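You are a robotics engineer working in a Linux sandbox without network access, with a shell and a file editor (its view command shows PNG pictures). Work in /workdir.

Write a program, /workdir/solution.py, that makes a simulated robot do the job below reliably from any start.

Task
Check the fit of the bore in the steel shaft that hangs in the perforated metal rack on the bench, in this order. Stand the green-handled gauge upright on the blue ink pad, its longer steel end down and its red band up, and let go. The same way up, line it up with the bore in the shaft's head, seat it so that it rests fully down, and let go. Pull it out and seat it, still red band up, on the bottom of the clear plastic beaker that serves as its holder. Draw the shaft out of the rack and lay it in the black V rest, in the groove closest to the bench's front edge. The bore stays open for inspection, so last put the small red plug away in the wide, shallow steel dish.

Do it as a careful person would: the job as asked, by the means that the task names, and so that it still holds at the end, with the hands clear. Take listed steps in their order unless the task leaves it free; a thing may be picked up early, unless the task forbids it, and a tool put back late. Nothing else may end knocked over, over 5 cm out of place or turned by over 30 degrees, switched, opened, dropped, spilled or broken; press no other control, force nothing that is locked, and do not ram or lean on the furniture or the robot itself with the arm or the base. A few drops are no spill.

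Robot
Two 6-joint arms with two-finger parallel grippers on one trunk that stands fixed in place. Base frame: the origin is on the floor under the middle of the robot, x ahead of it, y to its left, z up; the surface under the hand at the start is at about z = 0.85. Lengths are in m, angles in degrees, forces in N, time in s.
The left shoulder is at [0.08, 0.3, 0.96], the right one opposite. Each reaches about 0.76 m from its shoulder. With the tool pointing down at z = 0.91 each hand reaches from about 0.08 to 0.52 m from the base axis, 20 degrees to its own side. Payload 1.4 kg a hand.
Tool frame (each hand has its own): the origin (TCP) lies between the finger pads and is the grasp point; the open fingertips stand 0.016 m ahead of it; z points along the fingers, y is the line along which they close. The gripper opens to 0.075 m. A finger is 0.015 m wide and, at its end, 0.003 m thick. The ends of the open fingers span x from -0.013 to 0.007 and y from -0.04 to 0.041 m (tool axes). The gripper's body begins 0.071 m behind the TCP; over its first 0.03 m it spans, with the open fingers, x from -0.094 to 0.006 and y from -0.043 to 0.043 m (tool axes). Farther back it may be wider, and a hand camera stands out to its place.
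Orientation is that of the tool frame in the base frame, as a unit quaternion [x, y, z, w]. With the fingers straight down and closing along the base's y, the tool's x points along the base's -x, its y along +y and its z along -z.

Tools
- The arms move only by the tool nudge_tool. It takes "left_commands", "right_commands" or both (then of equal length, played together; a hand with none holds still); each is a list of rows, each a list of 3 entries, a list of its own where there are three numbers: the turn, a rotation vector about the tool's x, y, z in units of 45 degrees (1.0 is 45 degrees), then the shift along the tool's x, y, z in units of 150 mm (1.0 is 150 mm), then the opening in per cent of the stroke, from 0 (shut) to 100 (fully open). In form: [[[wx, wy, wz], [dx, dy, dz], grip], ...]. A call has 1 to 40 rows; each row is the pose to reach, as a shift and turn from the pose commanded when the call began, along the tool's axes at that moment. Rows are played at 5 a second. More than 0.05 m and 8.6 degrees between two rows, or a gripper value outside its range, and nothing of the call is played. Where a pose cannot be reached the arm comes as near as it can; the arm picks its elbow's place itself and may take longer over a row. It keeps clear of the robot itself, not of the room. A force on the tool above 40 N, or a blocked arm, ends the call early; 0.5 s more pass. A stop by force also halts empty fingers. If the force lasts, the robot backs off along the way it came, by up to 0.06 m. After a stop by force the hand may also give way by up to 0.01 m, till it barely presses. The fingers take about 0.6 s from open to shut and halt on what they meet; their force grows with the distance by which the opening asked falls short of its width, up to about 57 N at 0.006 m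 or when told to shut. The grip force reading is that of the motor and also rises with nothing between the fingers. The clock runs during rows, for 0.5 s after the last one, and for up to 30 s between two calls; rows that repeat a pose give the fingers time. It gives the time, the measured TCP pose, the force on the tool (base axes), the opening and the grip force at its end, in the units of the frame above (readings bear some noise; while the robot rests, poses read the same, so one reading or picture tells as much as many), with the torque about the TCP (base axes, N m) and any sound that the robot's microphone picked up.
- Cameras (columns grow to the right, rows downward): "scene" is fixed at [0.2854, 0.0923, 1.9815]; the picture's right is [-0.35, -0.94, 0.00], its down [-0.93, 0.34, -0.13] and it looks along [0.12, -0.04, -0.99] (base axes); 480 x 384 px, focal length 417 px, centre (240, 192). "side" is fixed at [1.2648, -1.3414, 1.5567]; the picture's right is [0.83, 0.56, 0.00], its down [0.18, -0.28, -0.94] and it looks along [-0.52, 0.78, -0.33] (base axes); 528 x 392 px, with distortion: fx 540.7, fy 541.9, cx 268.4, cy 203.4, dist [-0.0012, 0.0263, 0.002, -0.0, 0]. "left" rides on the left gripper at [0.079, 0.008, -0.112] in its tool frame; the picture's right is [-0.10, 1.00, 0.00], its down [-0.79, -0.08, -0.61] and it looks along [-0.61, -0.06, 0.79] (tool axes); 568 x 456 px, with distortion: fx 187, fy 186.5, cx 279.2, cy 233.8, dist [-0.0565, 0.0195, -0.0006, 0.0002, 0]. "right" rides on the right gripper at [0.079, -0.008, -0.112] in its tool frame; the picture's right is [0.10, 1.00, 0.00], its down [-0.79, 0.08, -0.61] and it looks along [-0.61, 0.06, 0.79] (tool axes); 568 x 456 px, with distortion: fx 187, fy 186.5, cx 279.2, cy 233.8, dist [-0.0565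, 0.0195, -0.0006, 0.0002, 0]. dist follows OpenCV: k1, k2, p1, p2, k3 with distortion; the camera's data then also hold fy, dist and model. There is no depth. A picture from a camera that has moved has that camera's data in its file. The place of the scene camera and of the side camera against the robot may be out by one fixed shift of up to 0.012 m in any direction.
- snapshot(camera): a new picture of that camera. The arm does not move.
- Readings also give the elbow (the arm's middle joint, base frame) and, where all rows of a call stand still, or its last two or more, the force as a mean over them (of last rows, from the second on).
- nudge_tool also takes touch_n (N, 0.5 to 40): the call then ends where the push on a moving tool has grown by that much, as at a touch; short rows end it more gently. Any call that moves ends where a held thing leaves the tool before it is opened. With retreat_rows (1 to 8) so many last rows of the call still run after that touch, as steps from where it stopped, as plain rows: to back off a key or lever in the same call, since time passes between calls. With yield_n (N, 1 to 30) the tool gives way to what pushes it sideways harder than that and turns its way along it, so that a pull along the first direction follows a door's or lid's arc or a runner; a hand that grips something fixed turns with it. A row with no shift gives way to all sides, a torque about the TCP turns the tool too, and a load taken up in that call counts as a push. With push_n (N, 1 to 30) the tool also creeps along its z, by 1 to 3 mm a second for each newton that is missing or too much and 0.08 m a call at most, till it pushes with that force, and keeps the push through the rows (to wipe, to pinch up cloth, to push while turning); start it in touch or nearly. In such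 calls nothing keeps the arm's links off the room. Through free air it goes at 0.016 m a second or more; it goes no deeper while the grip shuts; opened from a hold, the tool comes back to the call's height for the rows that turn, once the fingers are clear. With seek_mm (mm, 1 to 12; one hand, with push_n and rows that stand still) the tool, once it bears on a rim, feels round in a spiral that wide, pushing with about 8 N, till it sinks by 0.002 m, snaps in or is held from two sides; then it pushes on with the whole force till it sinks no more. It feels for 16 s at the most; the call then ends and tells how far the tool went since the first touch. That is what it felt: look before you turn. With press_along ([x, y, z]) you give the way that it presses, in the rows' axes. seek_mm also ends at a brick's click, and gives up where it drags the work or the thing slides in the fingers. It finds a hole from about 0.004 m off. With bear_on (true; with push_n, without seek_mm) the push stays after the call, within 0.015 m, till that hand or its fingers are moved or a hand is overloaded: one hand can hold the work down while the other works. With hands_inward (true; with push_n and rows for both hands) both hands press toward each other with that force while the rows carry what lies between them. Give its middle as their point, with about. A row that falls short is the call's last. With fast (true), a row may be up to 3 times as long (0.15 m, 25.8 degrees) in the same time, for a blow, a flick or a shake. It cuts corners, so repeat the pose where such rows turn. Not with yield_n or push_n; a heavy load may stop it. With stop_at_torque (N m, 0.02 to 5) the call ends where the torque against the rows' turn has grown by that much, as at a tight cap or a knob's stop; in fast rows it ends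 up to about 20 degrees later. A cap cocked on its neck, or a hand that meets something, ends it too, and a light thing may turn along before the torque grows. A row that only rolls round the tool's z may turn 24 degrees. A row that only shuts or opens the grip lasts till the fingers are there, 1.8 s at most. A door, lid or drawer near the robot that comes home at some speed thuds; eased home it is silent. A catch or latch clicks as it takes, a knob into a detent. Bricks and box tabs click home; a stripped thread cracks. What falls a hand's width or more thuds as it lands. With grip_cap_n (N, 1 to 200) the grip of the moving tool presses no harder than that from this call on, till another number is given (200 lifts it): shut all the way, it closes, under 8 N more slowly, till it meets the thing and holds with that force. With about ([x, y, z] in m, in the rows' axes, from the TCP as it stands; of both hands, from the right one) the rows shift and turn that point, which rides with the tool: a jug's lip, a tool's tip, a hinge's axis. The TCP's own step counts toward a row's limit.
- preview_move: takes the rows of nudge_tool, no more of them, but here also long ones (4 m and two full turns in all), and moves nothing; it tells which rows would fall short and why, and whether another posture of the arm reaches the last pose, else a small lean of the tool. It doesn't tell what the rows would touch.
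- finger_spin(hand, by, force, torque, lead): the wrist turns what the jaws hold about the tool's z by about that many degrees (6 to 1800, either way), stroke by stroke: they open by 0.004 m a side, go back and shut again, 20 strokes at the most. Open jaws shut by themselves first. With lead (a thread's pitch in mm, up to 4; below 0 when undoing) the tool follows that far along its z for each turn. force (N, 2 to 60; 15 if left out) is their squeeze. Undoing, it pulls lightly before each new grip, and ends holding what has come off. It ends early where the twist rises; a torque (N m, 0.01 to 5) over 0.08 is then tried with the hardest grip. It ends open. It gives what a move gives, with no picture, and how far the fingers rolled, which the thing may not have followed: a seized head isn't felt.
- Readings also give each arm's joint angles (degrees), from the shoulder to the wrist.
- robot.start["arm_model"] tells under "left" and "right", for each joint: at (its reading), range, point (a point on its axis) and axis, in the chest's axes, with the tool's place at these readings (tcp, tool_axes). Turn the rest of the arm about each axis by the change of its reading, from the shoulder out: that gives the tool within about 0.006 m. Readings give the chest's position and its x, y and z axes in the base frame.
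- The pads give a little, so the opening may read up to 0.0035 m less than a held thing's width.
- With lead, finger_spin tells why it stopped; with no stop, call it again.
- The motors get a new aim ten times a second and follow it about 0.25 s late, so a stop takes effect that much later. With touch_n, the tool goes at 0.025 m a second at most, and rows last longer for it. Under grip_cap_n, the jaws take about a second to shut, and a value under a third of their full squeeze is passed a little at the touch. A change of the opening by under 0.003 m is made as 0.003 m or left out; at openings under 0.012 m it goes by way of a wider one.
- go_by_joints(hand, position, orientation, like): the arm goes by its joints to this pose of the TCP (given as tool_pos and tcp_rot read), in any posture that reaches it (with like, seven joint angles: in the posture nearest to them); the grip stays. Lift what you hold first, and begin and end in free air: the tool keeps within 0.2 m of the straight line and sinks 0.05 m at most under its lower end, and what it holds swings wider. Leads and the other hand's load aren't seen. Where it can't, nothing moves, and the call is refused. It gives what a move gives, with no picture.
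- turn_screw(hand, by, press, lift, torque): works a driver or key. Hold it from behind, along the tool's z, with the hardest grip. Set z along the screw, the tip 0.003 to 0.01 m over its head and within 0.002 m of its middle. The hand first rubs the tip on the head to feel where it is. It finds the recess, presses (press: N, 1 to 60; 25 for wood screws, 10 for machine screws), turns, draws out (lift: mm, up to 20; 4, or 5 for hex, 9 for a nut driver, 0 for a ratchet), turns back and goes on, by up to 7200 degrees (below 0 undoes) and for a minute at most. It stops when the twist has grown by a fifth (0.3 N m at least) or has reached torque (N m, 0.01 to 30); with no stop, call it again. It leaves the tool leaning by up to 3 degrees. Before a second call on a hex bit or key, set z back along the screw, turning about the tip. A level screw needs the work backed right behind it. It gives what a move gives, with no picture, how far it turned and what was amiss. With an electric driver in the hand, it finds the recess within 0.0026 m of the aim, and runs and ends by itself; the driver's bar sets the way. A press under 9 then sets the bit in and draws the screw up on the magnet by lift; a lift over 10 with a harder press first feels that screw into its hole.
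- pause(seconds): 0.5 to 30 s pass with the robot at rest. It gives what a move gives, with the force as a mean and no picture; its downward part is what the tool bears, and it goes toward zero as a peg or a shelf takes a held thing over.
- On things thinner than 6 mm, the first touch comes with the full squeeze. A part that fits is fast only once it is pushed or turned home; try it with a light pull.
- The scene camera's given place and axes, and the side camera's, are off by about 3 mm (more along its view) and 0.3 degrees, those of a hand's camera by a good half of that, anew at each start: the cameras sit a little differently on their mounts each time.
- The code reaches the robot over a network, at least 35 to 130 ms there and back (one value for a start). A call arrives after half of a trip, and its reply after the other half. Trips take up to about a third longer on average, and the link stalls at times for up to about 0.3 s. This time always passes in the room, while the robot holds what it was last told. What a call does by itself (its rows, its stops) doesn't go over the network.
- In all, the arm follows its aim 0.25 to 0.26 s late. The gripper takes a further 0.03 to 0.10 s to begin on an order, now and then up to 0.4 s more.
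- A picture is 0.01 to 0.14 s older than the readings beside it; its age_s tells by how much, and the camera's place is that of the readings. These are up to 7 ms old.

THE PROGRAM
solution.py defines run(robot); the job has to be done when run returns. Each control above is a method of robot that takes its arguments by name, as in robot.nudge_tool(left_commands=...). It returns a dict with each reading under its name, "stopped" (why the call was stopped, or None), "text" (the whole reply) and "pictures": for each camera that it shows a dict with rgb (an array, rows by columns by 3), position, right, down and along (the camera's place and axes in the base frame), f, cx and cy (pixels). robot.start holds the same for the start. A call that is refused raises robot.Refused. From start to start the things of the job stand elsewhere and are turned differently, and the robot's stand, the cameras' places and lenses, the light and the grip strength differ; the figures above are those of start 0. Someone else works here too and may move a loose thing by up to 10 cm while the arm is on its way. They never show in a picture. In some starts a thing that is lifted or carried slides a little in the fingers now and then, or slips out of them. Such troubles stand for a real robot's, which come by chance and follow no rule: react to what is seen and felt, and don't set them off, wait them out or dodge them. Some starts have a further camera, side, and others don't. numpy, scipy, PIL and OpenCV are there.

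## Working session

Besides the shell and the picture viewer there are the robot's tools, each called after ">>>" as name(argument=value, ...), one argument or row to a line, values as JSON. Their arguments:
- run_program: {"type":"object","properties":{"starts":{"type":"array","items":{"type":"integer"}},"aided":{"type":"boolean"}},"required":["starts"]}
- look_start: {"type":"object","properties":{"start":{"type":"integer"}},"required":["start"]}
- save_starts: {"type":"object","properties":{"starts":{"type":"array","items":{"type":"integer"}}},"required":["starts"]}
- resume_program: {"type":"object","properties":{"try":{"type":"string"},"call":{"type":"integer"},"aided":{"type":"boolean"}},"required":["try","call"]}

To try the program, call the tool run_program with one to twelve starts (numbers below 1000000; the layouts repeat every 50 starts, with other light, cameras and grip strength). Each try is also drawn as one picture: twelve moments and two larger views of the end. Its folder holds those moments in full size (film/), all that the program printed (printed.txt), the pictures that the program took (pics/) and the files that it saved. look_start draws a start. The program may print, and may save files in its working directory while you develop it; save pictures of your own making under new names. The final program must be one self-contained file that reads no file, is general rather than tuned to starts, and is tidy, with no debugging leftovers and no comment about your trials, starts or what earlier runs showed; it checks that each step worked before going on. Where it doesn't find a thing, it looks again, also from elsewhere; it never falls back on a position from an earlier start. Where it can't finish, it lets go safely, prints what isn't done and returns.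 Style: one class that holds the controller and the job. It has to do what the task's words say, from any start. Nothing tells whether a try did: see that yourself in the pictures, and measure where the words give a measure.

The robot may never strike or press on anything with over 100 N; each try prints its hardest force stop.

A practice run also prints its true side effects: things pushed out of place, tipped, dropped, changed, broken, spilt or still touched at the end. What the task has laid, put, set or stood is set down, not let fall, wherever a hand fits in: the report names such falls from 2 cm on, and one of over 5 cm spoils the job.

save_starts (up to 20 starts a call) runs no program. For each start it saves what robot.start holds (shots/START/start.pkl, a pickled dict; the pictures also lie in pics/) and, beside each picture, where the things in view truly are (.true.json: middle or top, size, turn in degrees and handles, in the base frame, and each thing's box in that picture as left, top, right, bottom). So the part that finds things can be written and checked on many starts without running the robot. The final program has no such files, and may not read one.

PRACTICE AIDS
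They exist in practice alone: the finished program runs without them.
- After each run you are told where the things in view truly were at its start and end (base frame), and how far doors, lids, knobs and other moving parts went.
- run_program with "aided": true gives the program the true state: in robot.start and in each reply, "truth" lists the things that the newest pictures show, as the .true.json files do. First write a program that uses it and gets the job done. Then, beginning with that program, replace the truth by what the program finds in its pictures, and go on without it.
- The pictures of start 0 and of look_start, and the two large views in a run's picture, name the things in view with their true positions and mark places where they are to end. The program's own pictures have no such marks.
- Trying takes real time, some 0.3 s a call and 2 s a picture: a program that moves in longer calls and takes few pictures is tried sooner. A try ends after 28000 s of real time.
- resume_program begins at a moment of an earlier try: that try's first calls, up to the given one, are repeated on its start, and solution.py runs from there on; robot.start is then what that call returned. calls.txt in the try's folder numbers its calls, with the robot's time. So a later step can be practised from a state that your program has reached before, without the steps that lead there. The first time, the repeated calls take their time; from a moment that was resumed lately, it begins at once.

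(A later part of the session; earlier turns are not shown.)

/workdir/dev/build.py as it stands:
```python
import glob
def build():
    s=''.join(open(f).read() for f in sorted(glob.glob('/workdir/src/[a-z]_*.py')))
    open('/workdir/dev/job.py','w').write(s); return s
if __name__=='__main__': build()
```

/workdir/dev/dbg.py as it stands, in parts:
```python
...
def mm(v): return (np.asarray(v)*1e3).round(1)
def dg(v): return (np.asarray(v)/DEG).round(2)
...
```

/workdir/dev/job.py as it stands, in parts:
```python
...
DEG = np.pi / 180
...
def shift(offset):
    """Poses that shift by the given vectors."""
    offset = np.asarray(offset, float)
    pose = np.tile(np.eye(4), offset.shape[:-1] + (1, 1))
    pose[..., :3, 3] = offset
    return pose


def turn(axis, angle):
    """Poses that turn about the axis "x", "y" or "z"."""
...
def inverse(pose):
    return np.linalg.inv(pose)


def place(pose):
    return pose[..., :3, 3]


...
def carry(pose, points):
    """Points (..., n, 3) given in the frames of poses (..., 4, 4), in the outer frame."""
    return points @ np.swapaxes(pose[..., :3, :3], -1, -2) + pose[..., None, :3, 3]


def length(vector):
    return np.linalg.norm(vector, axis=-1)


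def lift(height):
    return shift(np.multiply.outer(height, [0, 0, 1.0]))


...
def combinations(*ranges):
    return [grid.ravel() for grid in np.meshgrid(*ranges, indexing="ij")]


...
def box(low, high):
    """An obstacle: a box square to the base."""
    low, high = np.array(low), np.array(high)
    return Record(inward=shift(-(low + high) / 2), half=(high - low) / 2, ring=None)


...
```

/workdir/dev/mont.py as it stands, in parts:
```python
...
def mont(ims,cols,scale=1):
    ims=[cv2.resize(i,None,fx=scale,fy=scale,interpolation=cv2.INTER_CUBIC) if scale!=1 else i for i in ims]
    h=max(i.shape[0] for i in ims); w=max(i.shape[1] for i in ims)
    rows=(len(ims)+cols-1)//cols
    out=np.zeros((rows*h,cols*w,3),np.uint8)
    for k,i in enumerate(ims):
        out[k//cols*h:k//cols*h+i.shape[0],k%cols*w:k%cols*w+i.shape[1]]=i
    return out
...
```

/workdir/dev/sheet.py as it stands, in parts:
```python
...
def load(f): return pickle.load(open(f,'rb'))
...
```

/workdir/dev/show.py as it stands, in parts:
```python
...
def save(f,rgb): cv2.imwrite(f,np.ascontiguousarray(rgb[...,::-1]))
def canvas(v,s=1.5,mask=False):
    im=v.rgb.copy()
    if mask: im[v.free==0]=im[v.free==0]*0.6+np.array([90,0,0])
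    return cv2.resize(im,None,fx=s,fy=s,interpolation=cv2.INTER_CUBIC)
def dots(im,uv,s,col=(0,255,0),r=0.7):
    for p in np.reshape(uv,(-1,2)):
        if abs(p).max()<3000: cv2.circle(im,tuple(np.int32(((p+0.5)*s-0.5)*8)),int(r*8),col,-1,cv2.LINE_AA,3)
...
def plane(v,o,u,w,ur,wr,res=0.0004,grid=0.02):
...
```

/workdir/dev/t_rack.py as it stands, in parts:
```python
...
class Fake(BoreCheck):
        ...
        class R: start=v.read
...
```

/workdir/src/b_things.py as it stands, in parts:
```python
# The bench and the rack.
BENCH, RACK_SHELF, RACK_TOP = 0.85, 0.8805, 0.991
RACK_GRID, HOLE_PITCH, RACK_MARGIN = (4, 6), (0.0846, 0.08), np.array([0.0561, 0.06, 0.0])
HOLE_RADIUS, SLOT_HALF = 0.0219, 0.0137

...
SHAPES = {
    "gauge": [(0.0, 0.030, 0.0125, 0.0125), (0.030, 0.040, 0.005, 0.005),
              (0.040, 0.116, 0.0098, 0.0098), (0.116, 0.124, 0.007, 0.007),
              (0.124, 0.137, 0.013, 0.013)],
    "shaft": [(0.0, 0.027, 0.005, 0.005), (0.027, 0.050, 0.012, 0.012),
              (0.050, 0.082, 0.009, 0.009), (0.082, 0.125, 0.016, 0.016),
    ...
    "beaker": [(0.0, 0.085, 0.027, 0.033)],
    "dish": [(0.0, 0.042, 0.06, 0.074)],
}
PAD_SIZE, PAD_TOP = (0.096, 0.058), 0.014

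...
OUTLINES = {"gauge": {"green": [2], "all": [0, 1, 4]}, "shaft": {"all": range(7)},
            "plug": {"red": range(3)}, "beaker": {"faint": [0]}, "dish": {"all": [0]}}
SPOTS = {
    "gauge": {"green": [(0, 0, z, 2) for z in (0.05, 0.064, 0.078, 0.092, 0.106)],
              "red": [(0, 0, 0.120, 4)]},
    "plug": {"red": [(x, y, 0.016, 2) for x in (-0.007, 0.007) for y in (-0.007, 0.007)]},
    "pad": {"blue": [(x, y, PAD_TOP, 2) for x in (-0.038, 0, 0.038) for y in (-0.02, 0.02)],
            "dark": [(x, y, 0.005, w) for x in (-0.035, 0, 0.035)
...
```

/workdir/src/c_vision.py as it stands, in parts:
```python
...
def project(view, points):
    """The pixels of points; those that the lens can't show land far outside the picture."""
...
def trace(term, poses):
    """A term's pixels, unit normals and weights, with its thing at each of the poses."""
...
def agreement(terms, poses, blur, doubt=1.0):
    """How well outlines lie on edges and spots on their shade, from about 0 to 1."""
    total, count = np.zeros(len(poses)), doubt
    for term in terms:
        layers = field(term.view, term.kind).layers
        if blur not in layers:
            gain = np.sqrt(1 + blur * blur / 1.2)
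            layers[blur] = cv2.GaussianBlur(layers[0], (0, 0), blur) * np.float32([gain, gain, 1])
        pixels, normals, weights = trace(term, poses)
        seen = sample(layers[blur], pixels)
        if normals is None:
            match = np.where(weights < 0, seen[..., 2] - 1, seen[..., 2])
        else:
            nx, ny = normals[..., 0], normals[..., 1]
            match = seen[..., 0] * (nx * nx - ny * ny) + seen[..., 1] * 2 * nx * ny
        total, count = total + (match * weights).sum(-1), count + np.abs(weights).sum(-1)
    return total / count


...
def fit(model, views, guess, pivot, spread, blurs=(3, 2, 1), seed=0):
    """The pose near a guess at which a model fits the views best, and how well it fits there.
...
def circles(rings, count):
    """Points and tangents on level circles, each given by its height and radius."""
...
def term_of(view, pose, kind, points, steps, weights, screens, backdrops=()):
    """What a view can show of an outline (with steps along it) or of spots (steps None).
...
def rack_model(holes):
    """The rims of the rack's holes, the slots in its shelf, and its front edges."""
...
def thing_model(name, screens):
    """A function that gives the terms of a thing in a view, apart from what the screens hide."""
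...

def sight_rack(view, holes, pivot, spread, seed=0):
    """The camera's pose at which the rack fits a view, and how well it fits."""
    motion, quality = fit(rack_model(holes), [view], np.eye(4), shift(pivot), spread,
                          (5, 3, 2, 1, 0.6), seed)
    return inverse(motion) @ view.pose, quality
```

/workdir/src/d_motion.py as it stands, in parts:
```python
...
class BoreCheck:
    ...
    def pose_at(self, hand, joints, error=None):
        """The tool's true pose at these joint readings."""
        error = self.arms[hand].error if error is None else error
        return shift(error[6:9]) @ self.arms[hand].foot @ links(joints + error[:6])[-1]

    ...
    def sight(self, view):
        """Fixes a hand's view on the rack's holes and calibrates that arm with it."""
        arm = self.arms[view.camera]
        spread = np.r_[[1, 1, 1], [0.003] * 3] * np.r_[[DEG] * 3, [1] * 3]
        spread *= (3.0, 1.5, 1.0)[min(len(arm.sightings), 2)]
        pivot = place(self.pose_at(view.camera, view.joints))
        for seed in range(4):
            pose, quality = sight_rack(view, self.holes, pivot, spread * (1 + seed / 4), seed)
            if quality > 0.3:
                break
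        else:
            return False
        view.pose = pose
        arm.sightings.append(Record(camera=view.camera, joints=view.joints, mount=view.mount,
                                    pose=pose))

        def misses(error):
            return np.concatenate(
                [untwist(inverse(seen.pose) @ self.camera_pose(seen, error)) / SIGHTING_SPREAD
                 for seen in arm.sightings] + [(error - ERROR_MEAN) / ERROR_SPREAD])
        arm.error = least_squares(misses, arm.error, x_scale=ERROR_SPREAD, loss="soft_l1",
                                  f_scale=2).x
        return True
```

```bash
cd /workdir; python - <<'E'
s=open('src/c_vision.py').read()
a=s.index('def sight_rack')
s=s[:a]+'''def sight_rack(view, holes, pivot, spread):
    """The camera's pose at which the rack fits a view, and how well it fits."""
    model, blurs = rack_model(holes), (5, 3, 2, 1, 0.6)
    motion, _ = max((fit(model, [view], np.eye(4), shift(pivot), spread, blurs, seed)
                     for seed in range(4)), key=lambda found: found[1])
    pose = inverse(motion) @ view.pose
    moved = Record(**{**vars(view), "pose": pose})
    motion, quality = fit(model, [moved], np.eye(4), shift(pivot), spread / 2)
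    return inverse(motion) @ pose, quality


def resting(name, x, y, yaw):
    """The poses of a thing that rests on the bench with its middle at x, y."""
    pose = shift(np.stack(np.broadcast_arrays(x, y, BENCH), -1)) @ turn("z", yaw)
    return pose @ LYING_GAUGE if name == "gauge" else pose


def scour(name, model, views, low, high, count=4):
    """The places and yaws between two corners of the bench where a thing most likely rests."""
    xs, ys = np.arange(low[0], high[0], 0.005), np.arange(low[1], high[1], 0.005)
    yaws = np.arange(0, 360, 20) * DEG if name in ("gauge", "pad") else [0.0]
    x, y, yaw = combinations(xs, ys, yaws)
    poses, merit = resting(name, x, y, yaw), 0.0
    for view in views:
        if name in SPOTS:
            terms = [Record(view=view, kind=kind, points=np.array(spots)[:, :3], directions=None,
                            weights=np.array(spots)[:, 3]) for kind, spots in SPOTS[name].items()]
        else:
            bottom, top, lower, upper = SHAPES[name][0]
            points, steps = circles([(bottom + 0.002, lower), (top, upper)], 20)
            terms = [Record(view=view, kind=next(iter(OUTLINES[name])), points=points,
                            directions=steps / length(steps)[:, None], weights=1.0)]
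        merit += np.maximum(agreement(terms, poses, 1.2, 4.0), 0) ** 2
    found = []
    for _ in range(count):
        best = merit.argmax()
        found.append((x[best], y[best], yaw[best]))
        merit[np.hypot(x - x[best], y - y[best]) < 0.02] = 0
    return found
'''
s=s.replace("def scour(name, model, views,","def scour(name, views,")
open('src/c_vision.py','w').write(s)
s=open('src/b_things.py').read()
s=s.replace('''PAD_SIZE, PAD_TOP''','''LYING_GAUGE = lift(0.0125) @ turn("y", -np.pi / 2) @ lift(-0.0685)
PAD_SIZE, PAD_TOP''')
open('src/b_things.py','w').write(s)
s=open('src/d_motion.py').read()
a=s.index("        spread = np.r_[[1, 1, 1]"); b=s.index("        view.pose = pose\n        arm.sightings")
s=s[:a]+'''        spread = np.r_[[DEG] * 3, [0.004] * 3] * (3.0, 1.5, 0.7)[min(len(arm.sightings), 2)]
        pivot = place(self.pose_at(view.camera, view.joints))
        pose, quality = sight_rack(view, self.holes, pivot, spread)
        if quality < 0.3:
            return False
'''+s[b:]
open('src/d_motion.py','w').write(s)
E
python dev/build.py; cd dev; python t_rack.py 011_start3 011_start21 011_start38 011_start12 | grep -E "start|  [48] "
cat > t_find.py <<'E'
from show import *
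from cam import start
TN={'gauge':'green plug gauge','plug':'red bore plug','pad':'ink pad_top','beaker':'plastic beaker','dish':'steel parts dish','rest':'black V rest front groove_top'}
MID={'gauge':0.0685}
def screens(holes):
    low,high=holes.min(0)-RACK_MARGIN,holes.max(0)+RACK_MARGIN
    return [box((low[0],low[1],0),high)]
def find(name,views,holes,low=(0.3,-0.65),high=(0.8,0.55)):
    model=thing_model(name,screens(holes)); R=[]
    for x,y,yaw in scour(name,views,low,high):
        sp=np.array([0,0,10*DEG if name in('gauge','pad') else 0,0.004,0.004,0])
        R.append(fit(model,views,resting(name,x,y,yaw),shift([x,y,BENCH]),sp))
    R.sort(key=lambda r:-r[1]); return R,model
def overlay(views,model,pose,s=3,half=50):
    ims=[]
    for v in views:
        T=model(v,pose); c=project(v,carry(pose,np.array([[0,0,0.03]])))[0]
        if not(0<c[0]<v.rgb.shape[1] and 0<c[1]<v.rgb.shape[0]): continue
        im=canvas(v,s)
        for t in T:
            if len(t.points): dots(im,trace(t,pose[None])[0],s,(0,255,0) if t.directions is not None else (255,255,0),0.8)
        im=cv2.getRectSubPix(im,(2*half*s,2*half*s),tuple(float(a) for a in c*s)); ims.append(im if v.camera=='scene' else np.ascontiguousarray(im[::-1,::-1]))
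    return ims
if __name__=='__main__':
  for run in sys.argv[1:]:
    V=[Record(**d) for d in pickle.load(open('/workdir/v/cal_%s.pkl'%run,'rb'))]; holes=V[0].holes; T=V[-1].T; o=holes[2]-T['bore']['c']; o[2]=0; ims=[]
    print(run)
    for name in TN:
        t=time.time(); R,model=find(name,V,holes); pose=R[0][0]; c=carry(pose,np.array([[0,0,MID.get(name,0)]]))[0]
        p2,q2=fit(model,V,pose,shift(c),np.array([0,0,2*DEG*(name in('gauge','pad')),.003,.003,.003]))
        print('  %-7s'%name,'q',np.round([r[1] for r in R],2),'err',mm(c-T[TN[name]]['c']-o)[:2],'free dz',mm(place(p2)-place(pose)),'yaw',dg(np.arctan2(*pose[1::-1,2 if name=='gauge' else 0])),T[TN[name]]['yaw'],'%.1fs'%(time.time()-t))
        o_=overlay(V,model,pose,2,55); ims+=(o_+[o_[0]*0]*8)[:8]
    save('/workdir/v/a.png',mont(ims,8))
E
python t_find.py 011_start3 011_start21 011_start38 011_start12
```

```text
011_start3 scene q 0.61 [-4.7  0.  11.7] bore [ 2.5  3.  -8. ]
   4 True q 0.38 0.16 resid [-0.09  0.11 -0.06] [0.9 0.1 1.2] err [-0.37  0.47 -0.23  0.74 -2.5   1.03] [-0.5 -0.1  1.9] [-0.06  0.02  0.06] [-1.7  1.1 -0.6] 1.6s
   8 True q 0.39 0.18 resid [-0.04 -0.04 -0.02] [-0.4 -0.2  0.8] err [ 0.15  0.42 -0.26 -0.44  1.84 -2.04] [-2.9  7.7  2.5] [-0.05 -0.03 -0.05] [0.8 2.2 0.5] 1.4s
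011_start21 scene q 0.56 [-11.5  -3.9   1.5] bore [ 0. -7. -8.]
   4 True q 0.41 0.12 resid [-0.12  0.14 -0.02] [ 0.2 -0.1  0.4] err [ 0.75  0.28 -0.34 -3.    1.65 -0.07] [-13.1  -6.3   1.5] [-0.05  0.02  0.09] [-4.1  1.9  1.5] 1.4s
   8 True q 0.38 0.14 resid [-0.24 -0.09 -0.2 ] [ 0.  -1.8 -0.1] err [-0.04  0.24  0.13  0.93  1.58  2.18] [ 0.1 -6.7  2.5] [-0.03 -0.07 -0.07] [0.9 0.9 0.9] 1.4s
011_start38 scene q 0.65 [-4.  -1.4  5.7] bore [ 0. -7. -8.]
   4 True q 0.34 0.15 resid [0.04 0.09 0.11] [0.3 1.9 0.9] err [-0.23  0.24 -0.11  2.74 -2.64 -1.87] [ 6.1 -9.5 -1.2] [-0.06  0.04  0.04] [-0.7 -0.4 -1.1] 1.3s
   8 True q 0.32 0.19 resid [-0.11 -0.29 -0.07] [-0.4  0.6  0.6] err [-0.17  0.4  -0.54 -3.12  0.38 -0.66] [-24.   -8.1   2.4] [ 0.01 -0.05 -0.07] [ 1.3  1.4 -0.9] 1.4s
011_start12 scene q 0.64 [-7.7  1.1  9. ] bore [ 2.5  0.5 -8. ]
   4 True q 0.35 0.15 resid [ 0.06  0.05 -0.2 ] [0.4 0.9 0.8] err [ 0.07  0.9  -0.48  0.27 -1.3   4.93] [-4.1 -3.4  3.9] [-0.05 -0.03 -0.04] [ 0.8  2.2 -1.2] 1.6s
   8 True q 0.33 0.17 resid [ 0.03 -0.2  -0.03] [-0.3  1.2  0.9] err [-1.11  0.66 -0.32  2.14 -2.6  -1.25] [ 5.1 -1.8  2.1] [-0.01 -0.06 -0.06] [ 0.5  1.1 -0.7] 1.5s
011_start3
  gauge   q [0.52 0.51 0.4  0.37] err [-1.6  0.2] free dz [-0.2 -0.1  0.8] yaw 179.85 -90.0 5.2s
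  plug    q [0.72 0.72 0.72 0.71] err [-1.5  0.7] free dz [ 0.1 -0.3 -0.2] yaw -0.0 112.0 1.1s
  pad     q [0.27 0.25 0.24 0.23] err [325.5 -23. ] free dz [-0. -0. -0.] yaw 100.14 -74.0 9.4s
  beaker  q [0.36 0.19 0.16 0.15] err [-2.4 -0.5] free dz [-0.2 -1.5  2.3] yaw 0.0 178.0 2.7s
  dish    q [0.42 0.42 0.28 0.25] err [-0.1 -1.3] free dz [-0.6  0.4  1.2] yaw -0.0 21.0 2.4s
  rest    q [0.57 0.5  0.49 0.42] err [ 1.1 -2.3] free dz [0.6 0.4 2.8] yaw -0.0 -90.0 1.2s
011_start21
  gauge   q [0.56 0.45 0.37 0.18] err [-1.7  0.1] free dz [-0.  -0.   0.5] yaw 179.64 -90.0 5.0s
  plug    q [0.73 0.73 0.72 0.72] err [-1.6  0.4] free dz [ 0.1 -0.  -0.9] yaw 0.0 -166.0 1.0s
  pad     q [0.3  0.29 0.28 0.26] err [ 284.  -186.9] free dz [0. 0. 0.] yaw 99.91 94.0 8.3s
  beaker  q [0.46 0.13 0.   0.  ] err [ 0.7 -1.1] free dz [-0.9 -0.2  1.6] yaw 0.0 -31.0 2.4s
  dish    q [0.37 0.37 0.34 0.17] err [0.7 3.9] free dz [ 0.8 -0.5 -4.6] yaw 0.0 177.0 2.5s
  rest    q [0.54 0.53 0.49 0.35] err [-0.3 -2.6] free dz [2.6 0.  3.2] yaw -0.0 -90.0 1.2s
011_start38
  gauge   q [0.48 0.38 0.37 0.29] err [-0.4  0. ] free dz [ 0.1 -0.  -0.3] yaw -179.7 -90.0 5.1s
  plug    q [0.68 0.68 0.68 0.67] err [-0.2 -0.3] free dz [ 0.2 -0.   0.6] yaw -0.0 178.0 1.4s
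  pad     q [0.34 0.32 0.31 0.3 ] err [ 329. -177.] free dz [-0. -0.  0.] yaw 119.98 179.0 8.9s
  beaker  q [0.43 0.21 0.17 0.  ] err [-2.   0.3] free dz [1.  0.5 2.5] yaw -0.0 -130.0 2.5s
  dish    q [0.38 0.35 0.25 0.24] err [193.6 -14.9] free dz [ 0.8 -1.2 -2.8] yaw -0.0 157.0 2.6s
  rest    q [0.51 0.48 0.39 0.36] err [-1.1 -1.7] free dz [ 3.7 -0.4  1.6] yaw 0.0 -90.0 1.4s
011_start12
  gauge   q [0.52 0.52 0.35 0.3 ] err [-0.5 -0.1] free dz [-0.4 -0.1  1.2] yaw -179.75 -90.0 5.0s
  plug    q [0.74 0.74 0.74 0.73] err [-0.6  0.1] free dz [ 0.  -0.1  0.6] yaw 0.0 128.0 1.2s
  pad     q [0.28 0.24 0.23 0.21] err [ 154.5 -157.5] free dz [ 0. -0.  0.] yaw 100.0 132.0 8.7s
  beaker  q [0.47 0.2  0.   0.  ] err [ 1.1 -2.4] free dz [ 0.2  0.2 -1.3] yaw -0.0 -77.0 2.2s
  dish    q [0.42 0.41 0.36 0.34] err [-3.7  0.9] free dz [ 0.5  0.8 -1.3] yaw 0.0 0.0 2.6s
  rest    q [0.5  0.48 0.42 0.37] err [ 2.2 -2.4] free dz [2.  0.2 2.1] yaw -0.0 -90.0 1.3s
```

View /workdir/v/a.png

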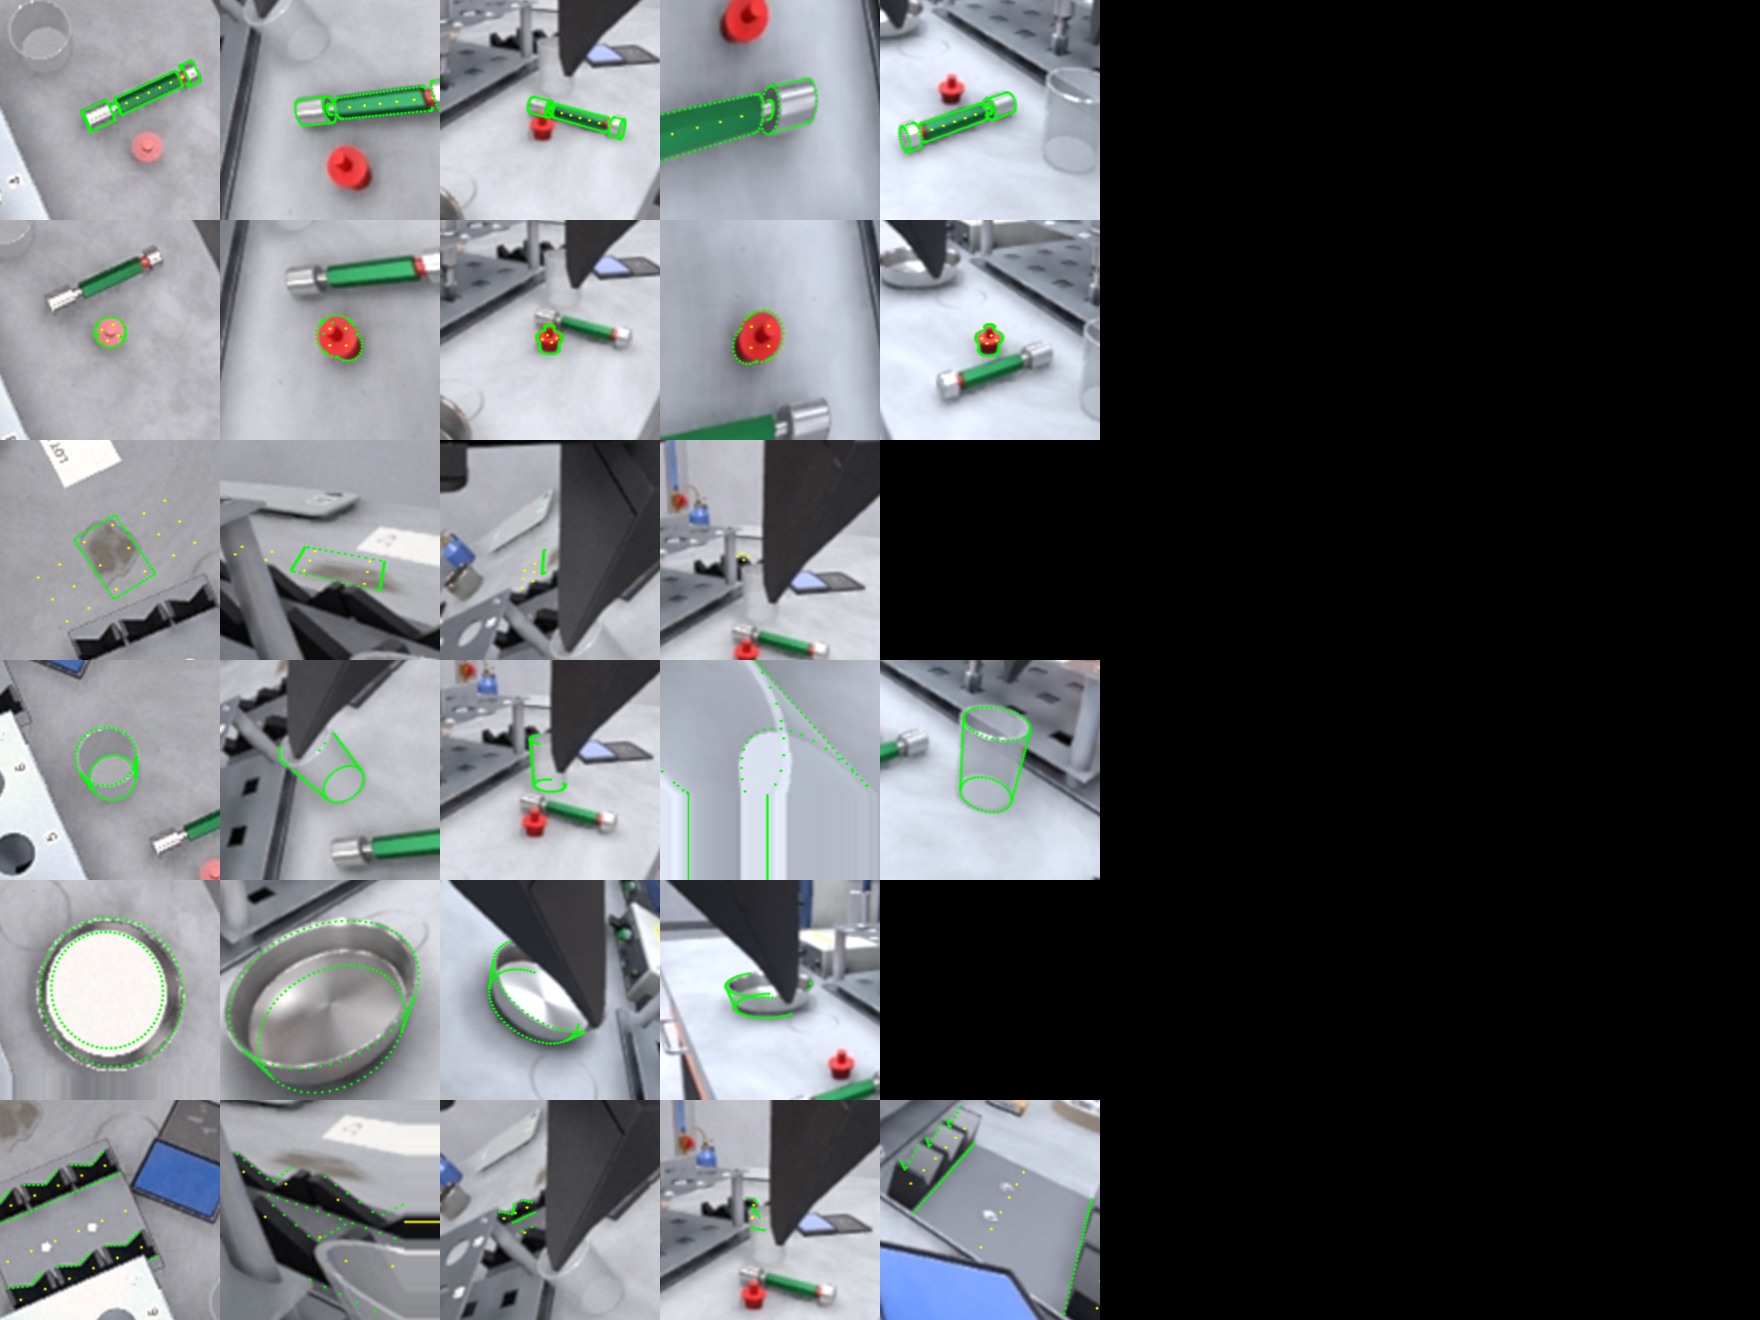

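```bash
cd /workdir; python - <<'E'
s=open('src/b_things.py').read()
s=s.replace("0.85, 0.8805, 0.991","0.85, 0.8803, 0.990").replace("(0.0846, 0.08), np.array([0.0561, 0.06, 0.0])","(0.084, 0.0794), np.array([0.0557, 0.0596, 0.0])").replace("0.0219, 0.0137","0.02175, 0.0136")
s=s.replace("(0.0, 0.042, 0.06, 0.074)","(0.0, 0.042, 0.067, 0.074)")
open('src/b_things.py','w').write(s)
s=open('src/c_vision.py').read()
s=s.replace("match = np.where(weights < 0, seen[..., 2] - 1, seen[..., 2])","match = seen[..., 2]")
s=s.replace("count + np.abs(weights).sum(-1)","count + np.maximum(weights, 0).sum(-1)")
s=s.replace('''    xs, ys = np.arange(low[0], high[0], 0.005), np.arange(low[1], high[1], 0.005)
    yaws = np.arange(0, 360, 20) * DEG if name in ("gauge", "pad") else [0.0]
    x, y, yaw = combinations(xs, ys, yaws)
''','''    step, yaws = (0.01, np.arange(0, 360, 20) * DEG) if name in ("gauge", "pad") else (0.005, [0])
    x, y, yaw = combinations(np.arange(low[0], high[0], step), np.arange(low[1], high[1], step), yaws)
''')
open('src/c_vision.py','w').write(s)
E
python dev/build.py; cd dev; python t_rack.py 011_start3 011_start21 011_start38 011_start12 | grep -E "start|  [48] "; python t_find.py 011_start3 011_start21 011_start38 011_start12
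cat > t_dim.py <<'E'
from t_find import *
import job
def load(run):
    V=[Record(**d) for d in pickle.load(open('/workdir/v/cal_%s.pkl'%run,'rb'))]; holes=V[0].holes; T=V[-1].T; o=holes[2]-T['bore']['c']; o[2]=0; return V,holes,T,o
if __name__=='__main__':
  D=[load(r) for r in sys.argv[1:]]
  for name,kind,zs,rs in [('dish','all',[0.0,0.002,0.004,0.038,0.04,0.042],np.arange(0.064,0.0771,0.001)),('beaker','faint',[0,0.002,0.004,0.081,0.083,0.085],np.arange(0.023,0.0361,0.001))]:
    print(name,mm(rs))
    for z in zs:
        row=[]
        for r in rs:
            q=0
            for V,holes,T,o in D:
                c=T[TN[name]]['c']+o; pose=shift([c[0],c[1],BENCH]); q+=agreement([t for t in [term_of(v,pose,kind,*circles([(z,r)],60),1,screens(holes)) for v in V] if len(t.points)],pose[None],0.6)[0]/len(D)
            row.append(q)
        print(z,np.round(row,2))
  for V,holes,T,o in D:
    model=thing_model('shaft',screens(holes)); g=shift([holes[2][0],holes[2][1],0.858]); pose,q=fit(model,V,g,g@lift(0.135),np.array([0,0,0,.002,.002,.002]))
    print('shaft',mm(place(pose)-place(g)),q,[round(agreement([t for v in V for t in model(v,shift([h[0],h[1],0.858])) if len(t.points)],shift([[h[0],h[1],0.858]]),1.5,4)[0],2) for h in holes[:12]])
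  save('/workdir/v/a.png',mont(overlay(V,model,pose@lift(0),3,110),4))
E
python t_dim.py 011_start3 011_start21 011_start38 011_start12
```

```text
011_start3 scene q 0.61 [-1.3  2.5  3.4] bore [ 5.   4.3 -9. ]
   4 True q 0.38 0.16 resid [-0.09  0.09 -0.06] [1.1 0.6 2.1] err [-0.37  0.4  -0.15  0.75 -2.47  1.05] [ 4.  -0.5 -0.1] [-0.07  0.04  0.07] [-1.5  0.9 -0.6] 1.1s
   8 True q 0.39 0.18 resid [-0.04 -0.01 -0.02] [-0.7  0.2  1.7] err [ 0.18  0.33 -0.17 -0.43  1.83 -2.05] [ 1.7 10.3  0.5] [-0.05 -0.04 -0.05] [0.6 2.  0.6] 1.0s
011_start21 scene q 0.56 [-7.6 -6.4 -6.6] bore [ 2.5 -8.2 -9. ]
   4 True q 0.41 0.12 resid [-0.12  0.13 -0.02] [0.3 0.4 1.2] err [ 0.72  0.11 -0.21 -2.94  1.68 -0.07] [-8.7 -9.1 -1. ] [-0.05  0.03  0.09] [-3.6  1.9  1.7] 1.0s
   8 True q 0.38 0.14 resid [-0.25 -0.07 -0.2 ] [-0.2 -1.3  0.6] err [-0.02  0.08  0.27  0.94  1.55  2.17] [ 4.5 -6.4  0.3] [-0.03 -0.09 -0.08] [0.5 0.8 1. ] 1.0s
011_start38 scene q 0.65 [-3.2 -3.8 -2.1] bore [ 0.  -8.2 -9. ]
   4 True q 0.34 0.15 resid [0.02 0.07 0.11] [0.5 2.3 1.6] err [-0.25  0.13  0.02  2.72 -2.62 -1.86] [  8.6 -12.2  -3.2] [-0.06  0.05  0.05] [-0.4 -0.6 -1. ] 1.0s
   8 True q 0.32 0.18 resid [-0.15 -0.26 -0.07] [-0.6  0.7  0.9] err [-0.17  0.32 -0.42 -3.15  0.36 -0.68] [-21.5  -7.7   0.6] [ 0.01 -0.06 -0.08] [ 1.   1.1 -0.8] 1.0s
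011_start12 scene q 0.64 [-6.6 -1.4  0.9] bore [ 2.5 -0.7 -9. ]
   4 True q 0.35 0.15 resid [ 0.04  0.02 -0.2 ] [0.6 1.3 1.5] err [ 0.04  0.81 -0.38  0.28 -1.28  4.94] [-1.6 -6.2  1.9] [-0.05 -0.02 -0.03] [ 1.   2.  -1.1] 1.1s
   8 True q 0.33 0.17 resid [ 0.02 -0.18 -0.02] [-0.5  1.7  1.5] err [-1.08  0.57 -0.22  2.13 -2.61 -1.25] [ 7.4 -1.8  0.2] [-0.01 -0.07 -0.06] [ 0.3  0.9 -0.5] 1.2s
011_start3
  gauge   q [0.52 0.52 0.52 0.4 ] err [0.2 0.6] free dz [-0.3 -0.3  0.6] yaw -179.99 -90.0 2.2s
  plug    q [0.73 0.72 0.72 0.72] err [0.1 0.2] free dz [-0.   0.  -0.4] yaw -0.0 112.0 0.8s
  pad     q [0.11 0.08 0.06 0.06] err [227.9 816.1] free dz [-0.1  0.1 -0.1] yaw -99.2 -74.0 2.6s
  beaker  q [0.39 0.19 0.16 0.  ] err [-2.6  0.7] free dz [-0.2 -0.7  1.9] yaw 0.0 178.0 2.5s
  dish    q [0.48 0.42 0.38 0.37] err [0.5 0. ] free dz [ 0.3 -0.2 -0.6] yaw -0.0 21.0 2.4s
  rest    q [0.53 0.48 0.45 0.4 ] err [-1.6 -0. ] free dz [1.5 0.3 1.7] yaw 0.0 -90.0 1.0s
011_start21
  gauge   q [0.56 0.56 0.45 0.17] err [0.  0.4] free dz [-0.   0.   0.3] yaw 179.59 -90.0 2.2s
  plug    q [0.74 0.73 0.73 0.73] err [-0.4  0.4] free dz [ 0.3 -0.1 -1. ] yaw 0.0 -166.0 0.8s
  pad     q [0.43 0.22 0.21 0.2 ] err [-3.8 -4.1] free dz [ 0.   0.  -0.1] yaw 93.78 94.0 2.0s
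  beaker  q [0.46 0.16 0.   0.  ] err [0.8 0.3] free dz [-0.8 -0.2  1.6] yaw -0.0 -31.0 2.0s
  dish    q [0.41 0.36 0.36 0.33] err [ 0.1 -1. ] free dz [ 2.8  1.5 -2.6] yaw -0.0 177.0 2.3s
  rest    q [0.54 0.53 0.33 0.33] err [-1.1 -0.1] free dz [ 4.4 -0.1  2.4] yaw -0.0 -90.0 1.2s
011_start38
  gauge   q [0.48 0.37 0.35 0.29] err [1.  0.4] free dz [ 0.2 -0.  -0.5] yaw -179.71 -90.0 2.6s
  plug    q [0.69 0.69 0.69 0.68] err [0.5 0.3] free dz [ 0.1 -0.1  0.5] yaw 0.0 178.0 1.2s
  pad     q [0.25 0.24 0.21 0.19] err [214.  879.1] free dz [-0.  -0.  -0.2] yaw -100.35 179.0 2.7s
  beaker  q [0.42 0.22 0.17 0.  ] err [1.3 3.3] free dz [-0.7 -0.8 -2.2] yaw 0.0 -130.0 2.5s
  dish    q [0.43 0.34 0.32 0.28] err [ 0.5 -0.1] free dz [-1.6 -0.7 -2.1] yaw 0.0 157.0 2.7s
  rest    q [0.46 0.37 0.37 0.34] err [ 2.9 -0.4] free dz [0.8 0.5 1.4] yaw 0.0 -90.0 1.5s
011_start12
  gauge   q [0.52 0.52 0.47 0.34] err [1.1 0.2] free dz [-0.3 -0.1  1. ] yaw -179.71 -90.0 2.6s
  plug    q [0.74 0.74 0.74 0.74] err [0.7 0.1] free dz [ 0.1 -0.   0.4] yaw 0.0 128.0 1.3s
  pad     q [0.46 0.17 0.16 0.04] err [-5.6  0.7] free dz [-0.4  0.   0.4] yaw 131.75 132.0 2.9s
  beaker  q [0.47 0.22 0.   0.  ] err [ 1.1 -0.6] free dz [ 0.8 -0.2 -1.7] yaw 0.0 -77.0 2.3s
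  dish    q [0.51 0.5  0.5  0.49] err [0.6 0.1] free dz [ 0.2  0.4 -1.9] yaw -0.0 0.0 2.5s
  rest    q [0.47 0.45 0.39 0.34] err [ 2.9 -0.4] free dz [1.7 0.2 1.8] yaw 0.0 -90.0 1.1s
dish [64. 65. 66. 67. 68. 69. 70. 71. 72. 73. 74. 75. 76. 77.]
0.0 [0.41 0.42 0.41 0.39 0.38 0.37 0.36 0.37 0.36 0.36 0.37 0.36 0.36 0.36]
0.002 [0.41 0.41 0.4  0.39 0.38 0.38 0.38 0.37 0.37 0.38 0.37 0.37 0.36 0.36]
0.004 [0.38 0.39 0.4  0.39 0.38 0.38 0.38 0.39 0.39 0.38 0.37 0.37 0.36 0.36]
0.038 [0.18 0.17 0.18 0.2  0.26 0.34 0.43 0.53 0.53 0.47 0.4  0.34 0.3  0.26]
0.04 [0.19 0.2  0.2  0.22 0.26 0.34 0.42 0.43 0.45 0.45 0.41 0.38 0.32 0.26]
0.042 [0.22 0.22 0.22 0.22 0.24 0.3  0.33 0.36 0.38 0.4  0.43 0.4  0.34 0.27]
beaker [23. 24. 25. 26. 27. 28. 29. 30. 31. 32. 33. 34. 35. 36.]
0 [0.21 0.27 0.29 0.32 0.36 0.4  0.4  0.38 0.34 0.29 0.24 0.2  0.15 0.11]
0.002 [0.2  0.27 0.34 0.41 0.42 0.39 0.37 0.34 0.3  0.27 0.23 0.19 0.15 0.12]
0.004 [0.19 0.26 0.35 0.43 0.41 0.36 0.32 0.29 0.25 0.23 0.22 0.2  0.17 0.14]
0.081 [0.09 0.1  0.13 0.15 0.16 0.2  0.25 0.3  0.31 0.33 0.32 0.27 0.25 0.22]
0.083 [0.06 0.09 0.11 0.11 0.15 0.21 0.27 0.31 0.36 0.37 0.33 0.34 0.33 0.25]
0.085 [0.06 0.08 0.09 0.12 0.15 0.21 0.28 0.37 0.38 0.33 0.35 0.37 0.31 0.25]
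shaft [-0.5  0.2 -2.3] 0.35798653531372493 [np.float64(0.16), np.float64(0.18), np.float64(0.4), np.float64(0.17), np.float64(0.17), np.float64(0.18), np.float64(0.17), np.float64(0.12), np.float64(0.1), np.float64(0.13), np.float64(0.18), np.float64(0.18)]
shaft [-0.2  0.3 -2.3] 0.3903766609282187 [np.float64(0.2), np.float64(0.14), np.float64(0.41), np.float64(0.18), np.float64(0.14), np.float64(0.17), np.float64(0.14), np.float64(0.15), np.float64(0.13), np.float64(0.13), np.float64(0.16), np.float64(0.18)]
shaft [0.5 0.2 1.4] 0.31201692567865463 [np.float64(0.19), np.float64(0.17), np.float64(0.35), np.float64(0.24), np.float64(0.26), np.float64(0.16), np.float64(0.19), np.float64(0.12), np.float64(0.11), np.float64(0.17), np.float64(0.17), np.float64(0.14)]
shaft [-0.4  0.  -2.7] 0.3220751096249025 [np.float64(0.2), np.float64(0.18), np.float64(0.37), np.float64(0.18), np.float64(0.19), np.float64(0.18), np.float64(0.12), np.float64(0.09), np.float64(0.1), np.float64(0.16), np.float64(0.18), np.float64(0.12)]
```

```bash
cd /workdir/dev; cat > t_pad.py <<'E'
from t_dim import *
ims=[]
for run in ['011_start3','011_start21','011_start38','011_start12']:
    V,holes,T,o=load(run); t=T['ink pad_top']; c=t['c']+o; yaw=t['yaw']*DEG; pose=resting('pad',c[0],c[1],yaw)
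    for v in (V[0],V[8]):
        im=plane(v,c,pose[:3,0],pose[:3,1],(-0.07,0.07),(-0.05,0.12),0.0006); ims.append(im)
    model=thing_model('pad',screens(holes))
    print([[(t.kind,round(float(agreement([t],pose[None],1,0.01)[0]),2)) for t in model(v,pose) if len(t.points)] for v in (V[0],V[8])])
a=mont(ims,8); ims=[]
for run in ['011_start3','011_start21']:
    V,holes,T,o=load(run); c=np.r_[holes[2][:2],0.858]
    for v in (V[1],V[2],V[5],V[6]):
        d=place(v.pose)-c; d[2]=0; d/=length(d); ims.append(plane(v,c,[-d[1],d[0],0],[0,0,1],(-0.035,0.035),(0.11,0.205),0.00015,0.01))
b=mont(ims,4); w=max(a.shape[1],b.shape[1])
save('/workdir/v/a.png',np.vstack([np.pad(x,((0,0),(0,w-x.shape[1]),(0,0))) for x in (a,b)]))
E
python t_pad.py
```

```text
[[('blue', 1.0), ('dark', -0.05), ('blue', 0.34)], []]
[[('blue', 1.0), ('dark', 0.0), ('blue', 0.24)], [('blue', 1.0), ('dark', 0.0), ('blue', 0.18)]]
[[('blue', 1.0), ('dark', 0.14), ('blue', 0.34)], [('blue', 1.0), ('dark', 0.0), ('blue', 0.29)]]
[[('blue', 1.0), ('dark', 0.02), ('blue', 0.29)], [('blue', 0.92), ('dark', -0.39), ('blue', 0.27)]]
```

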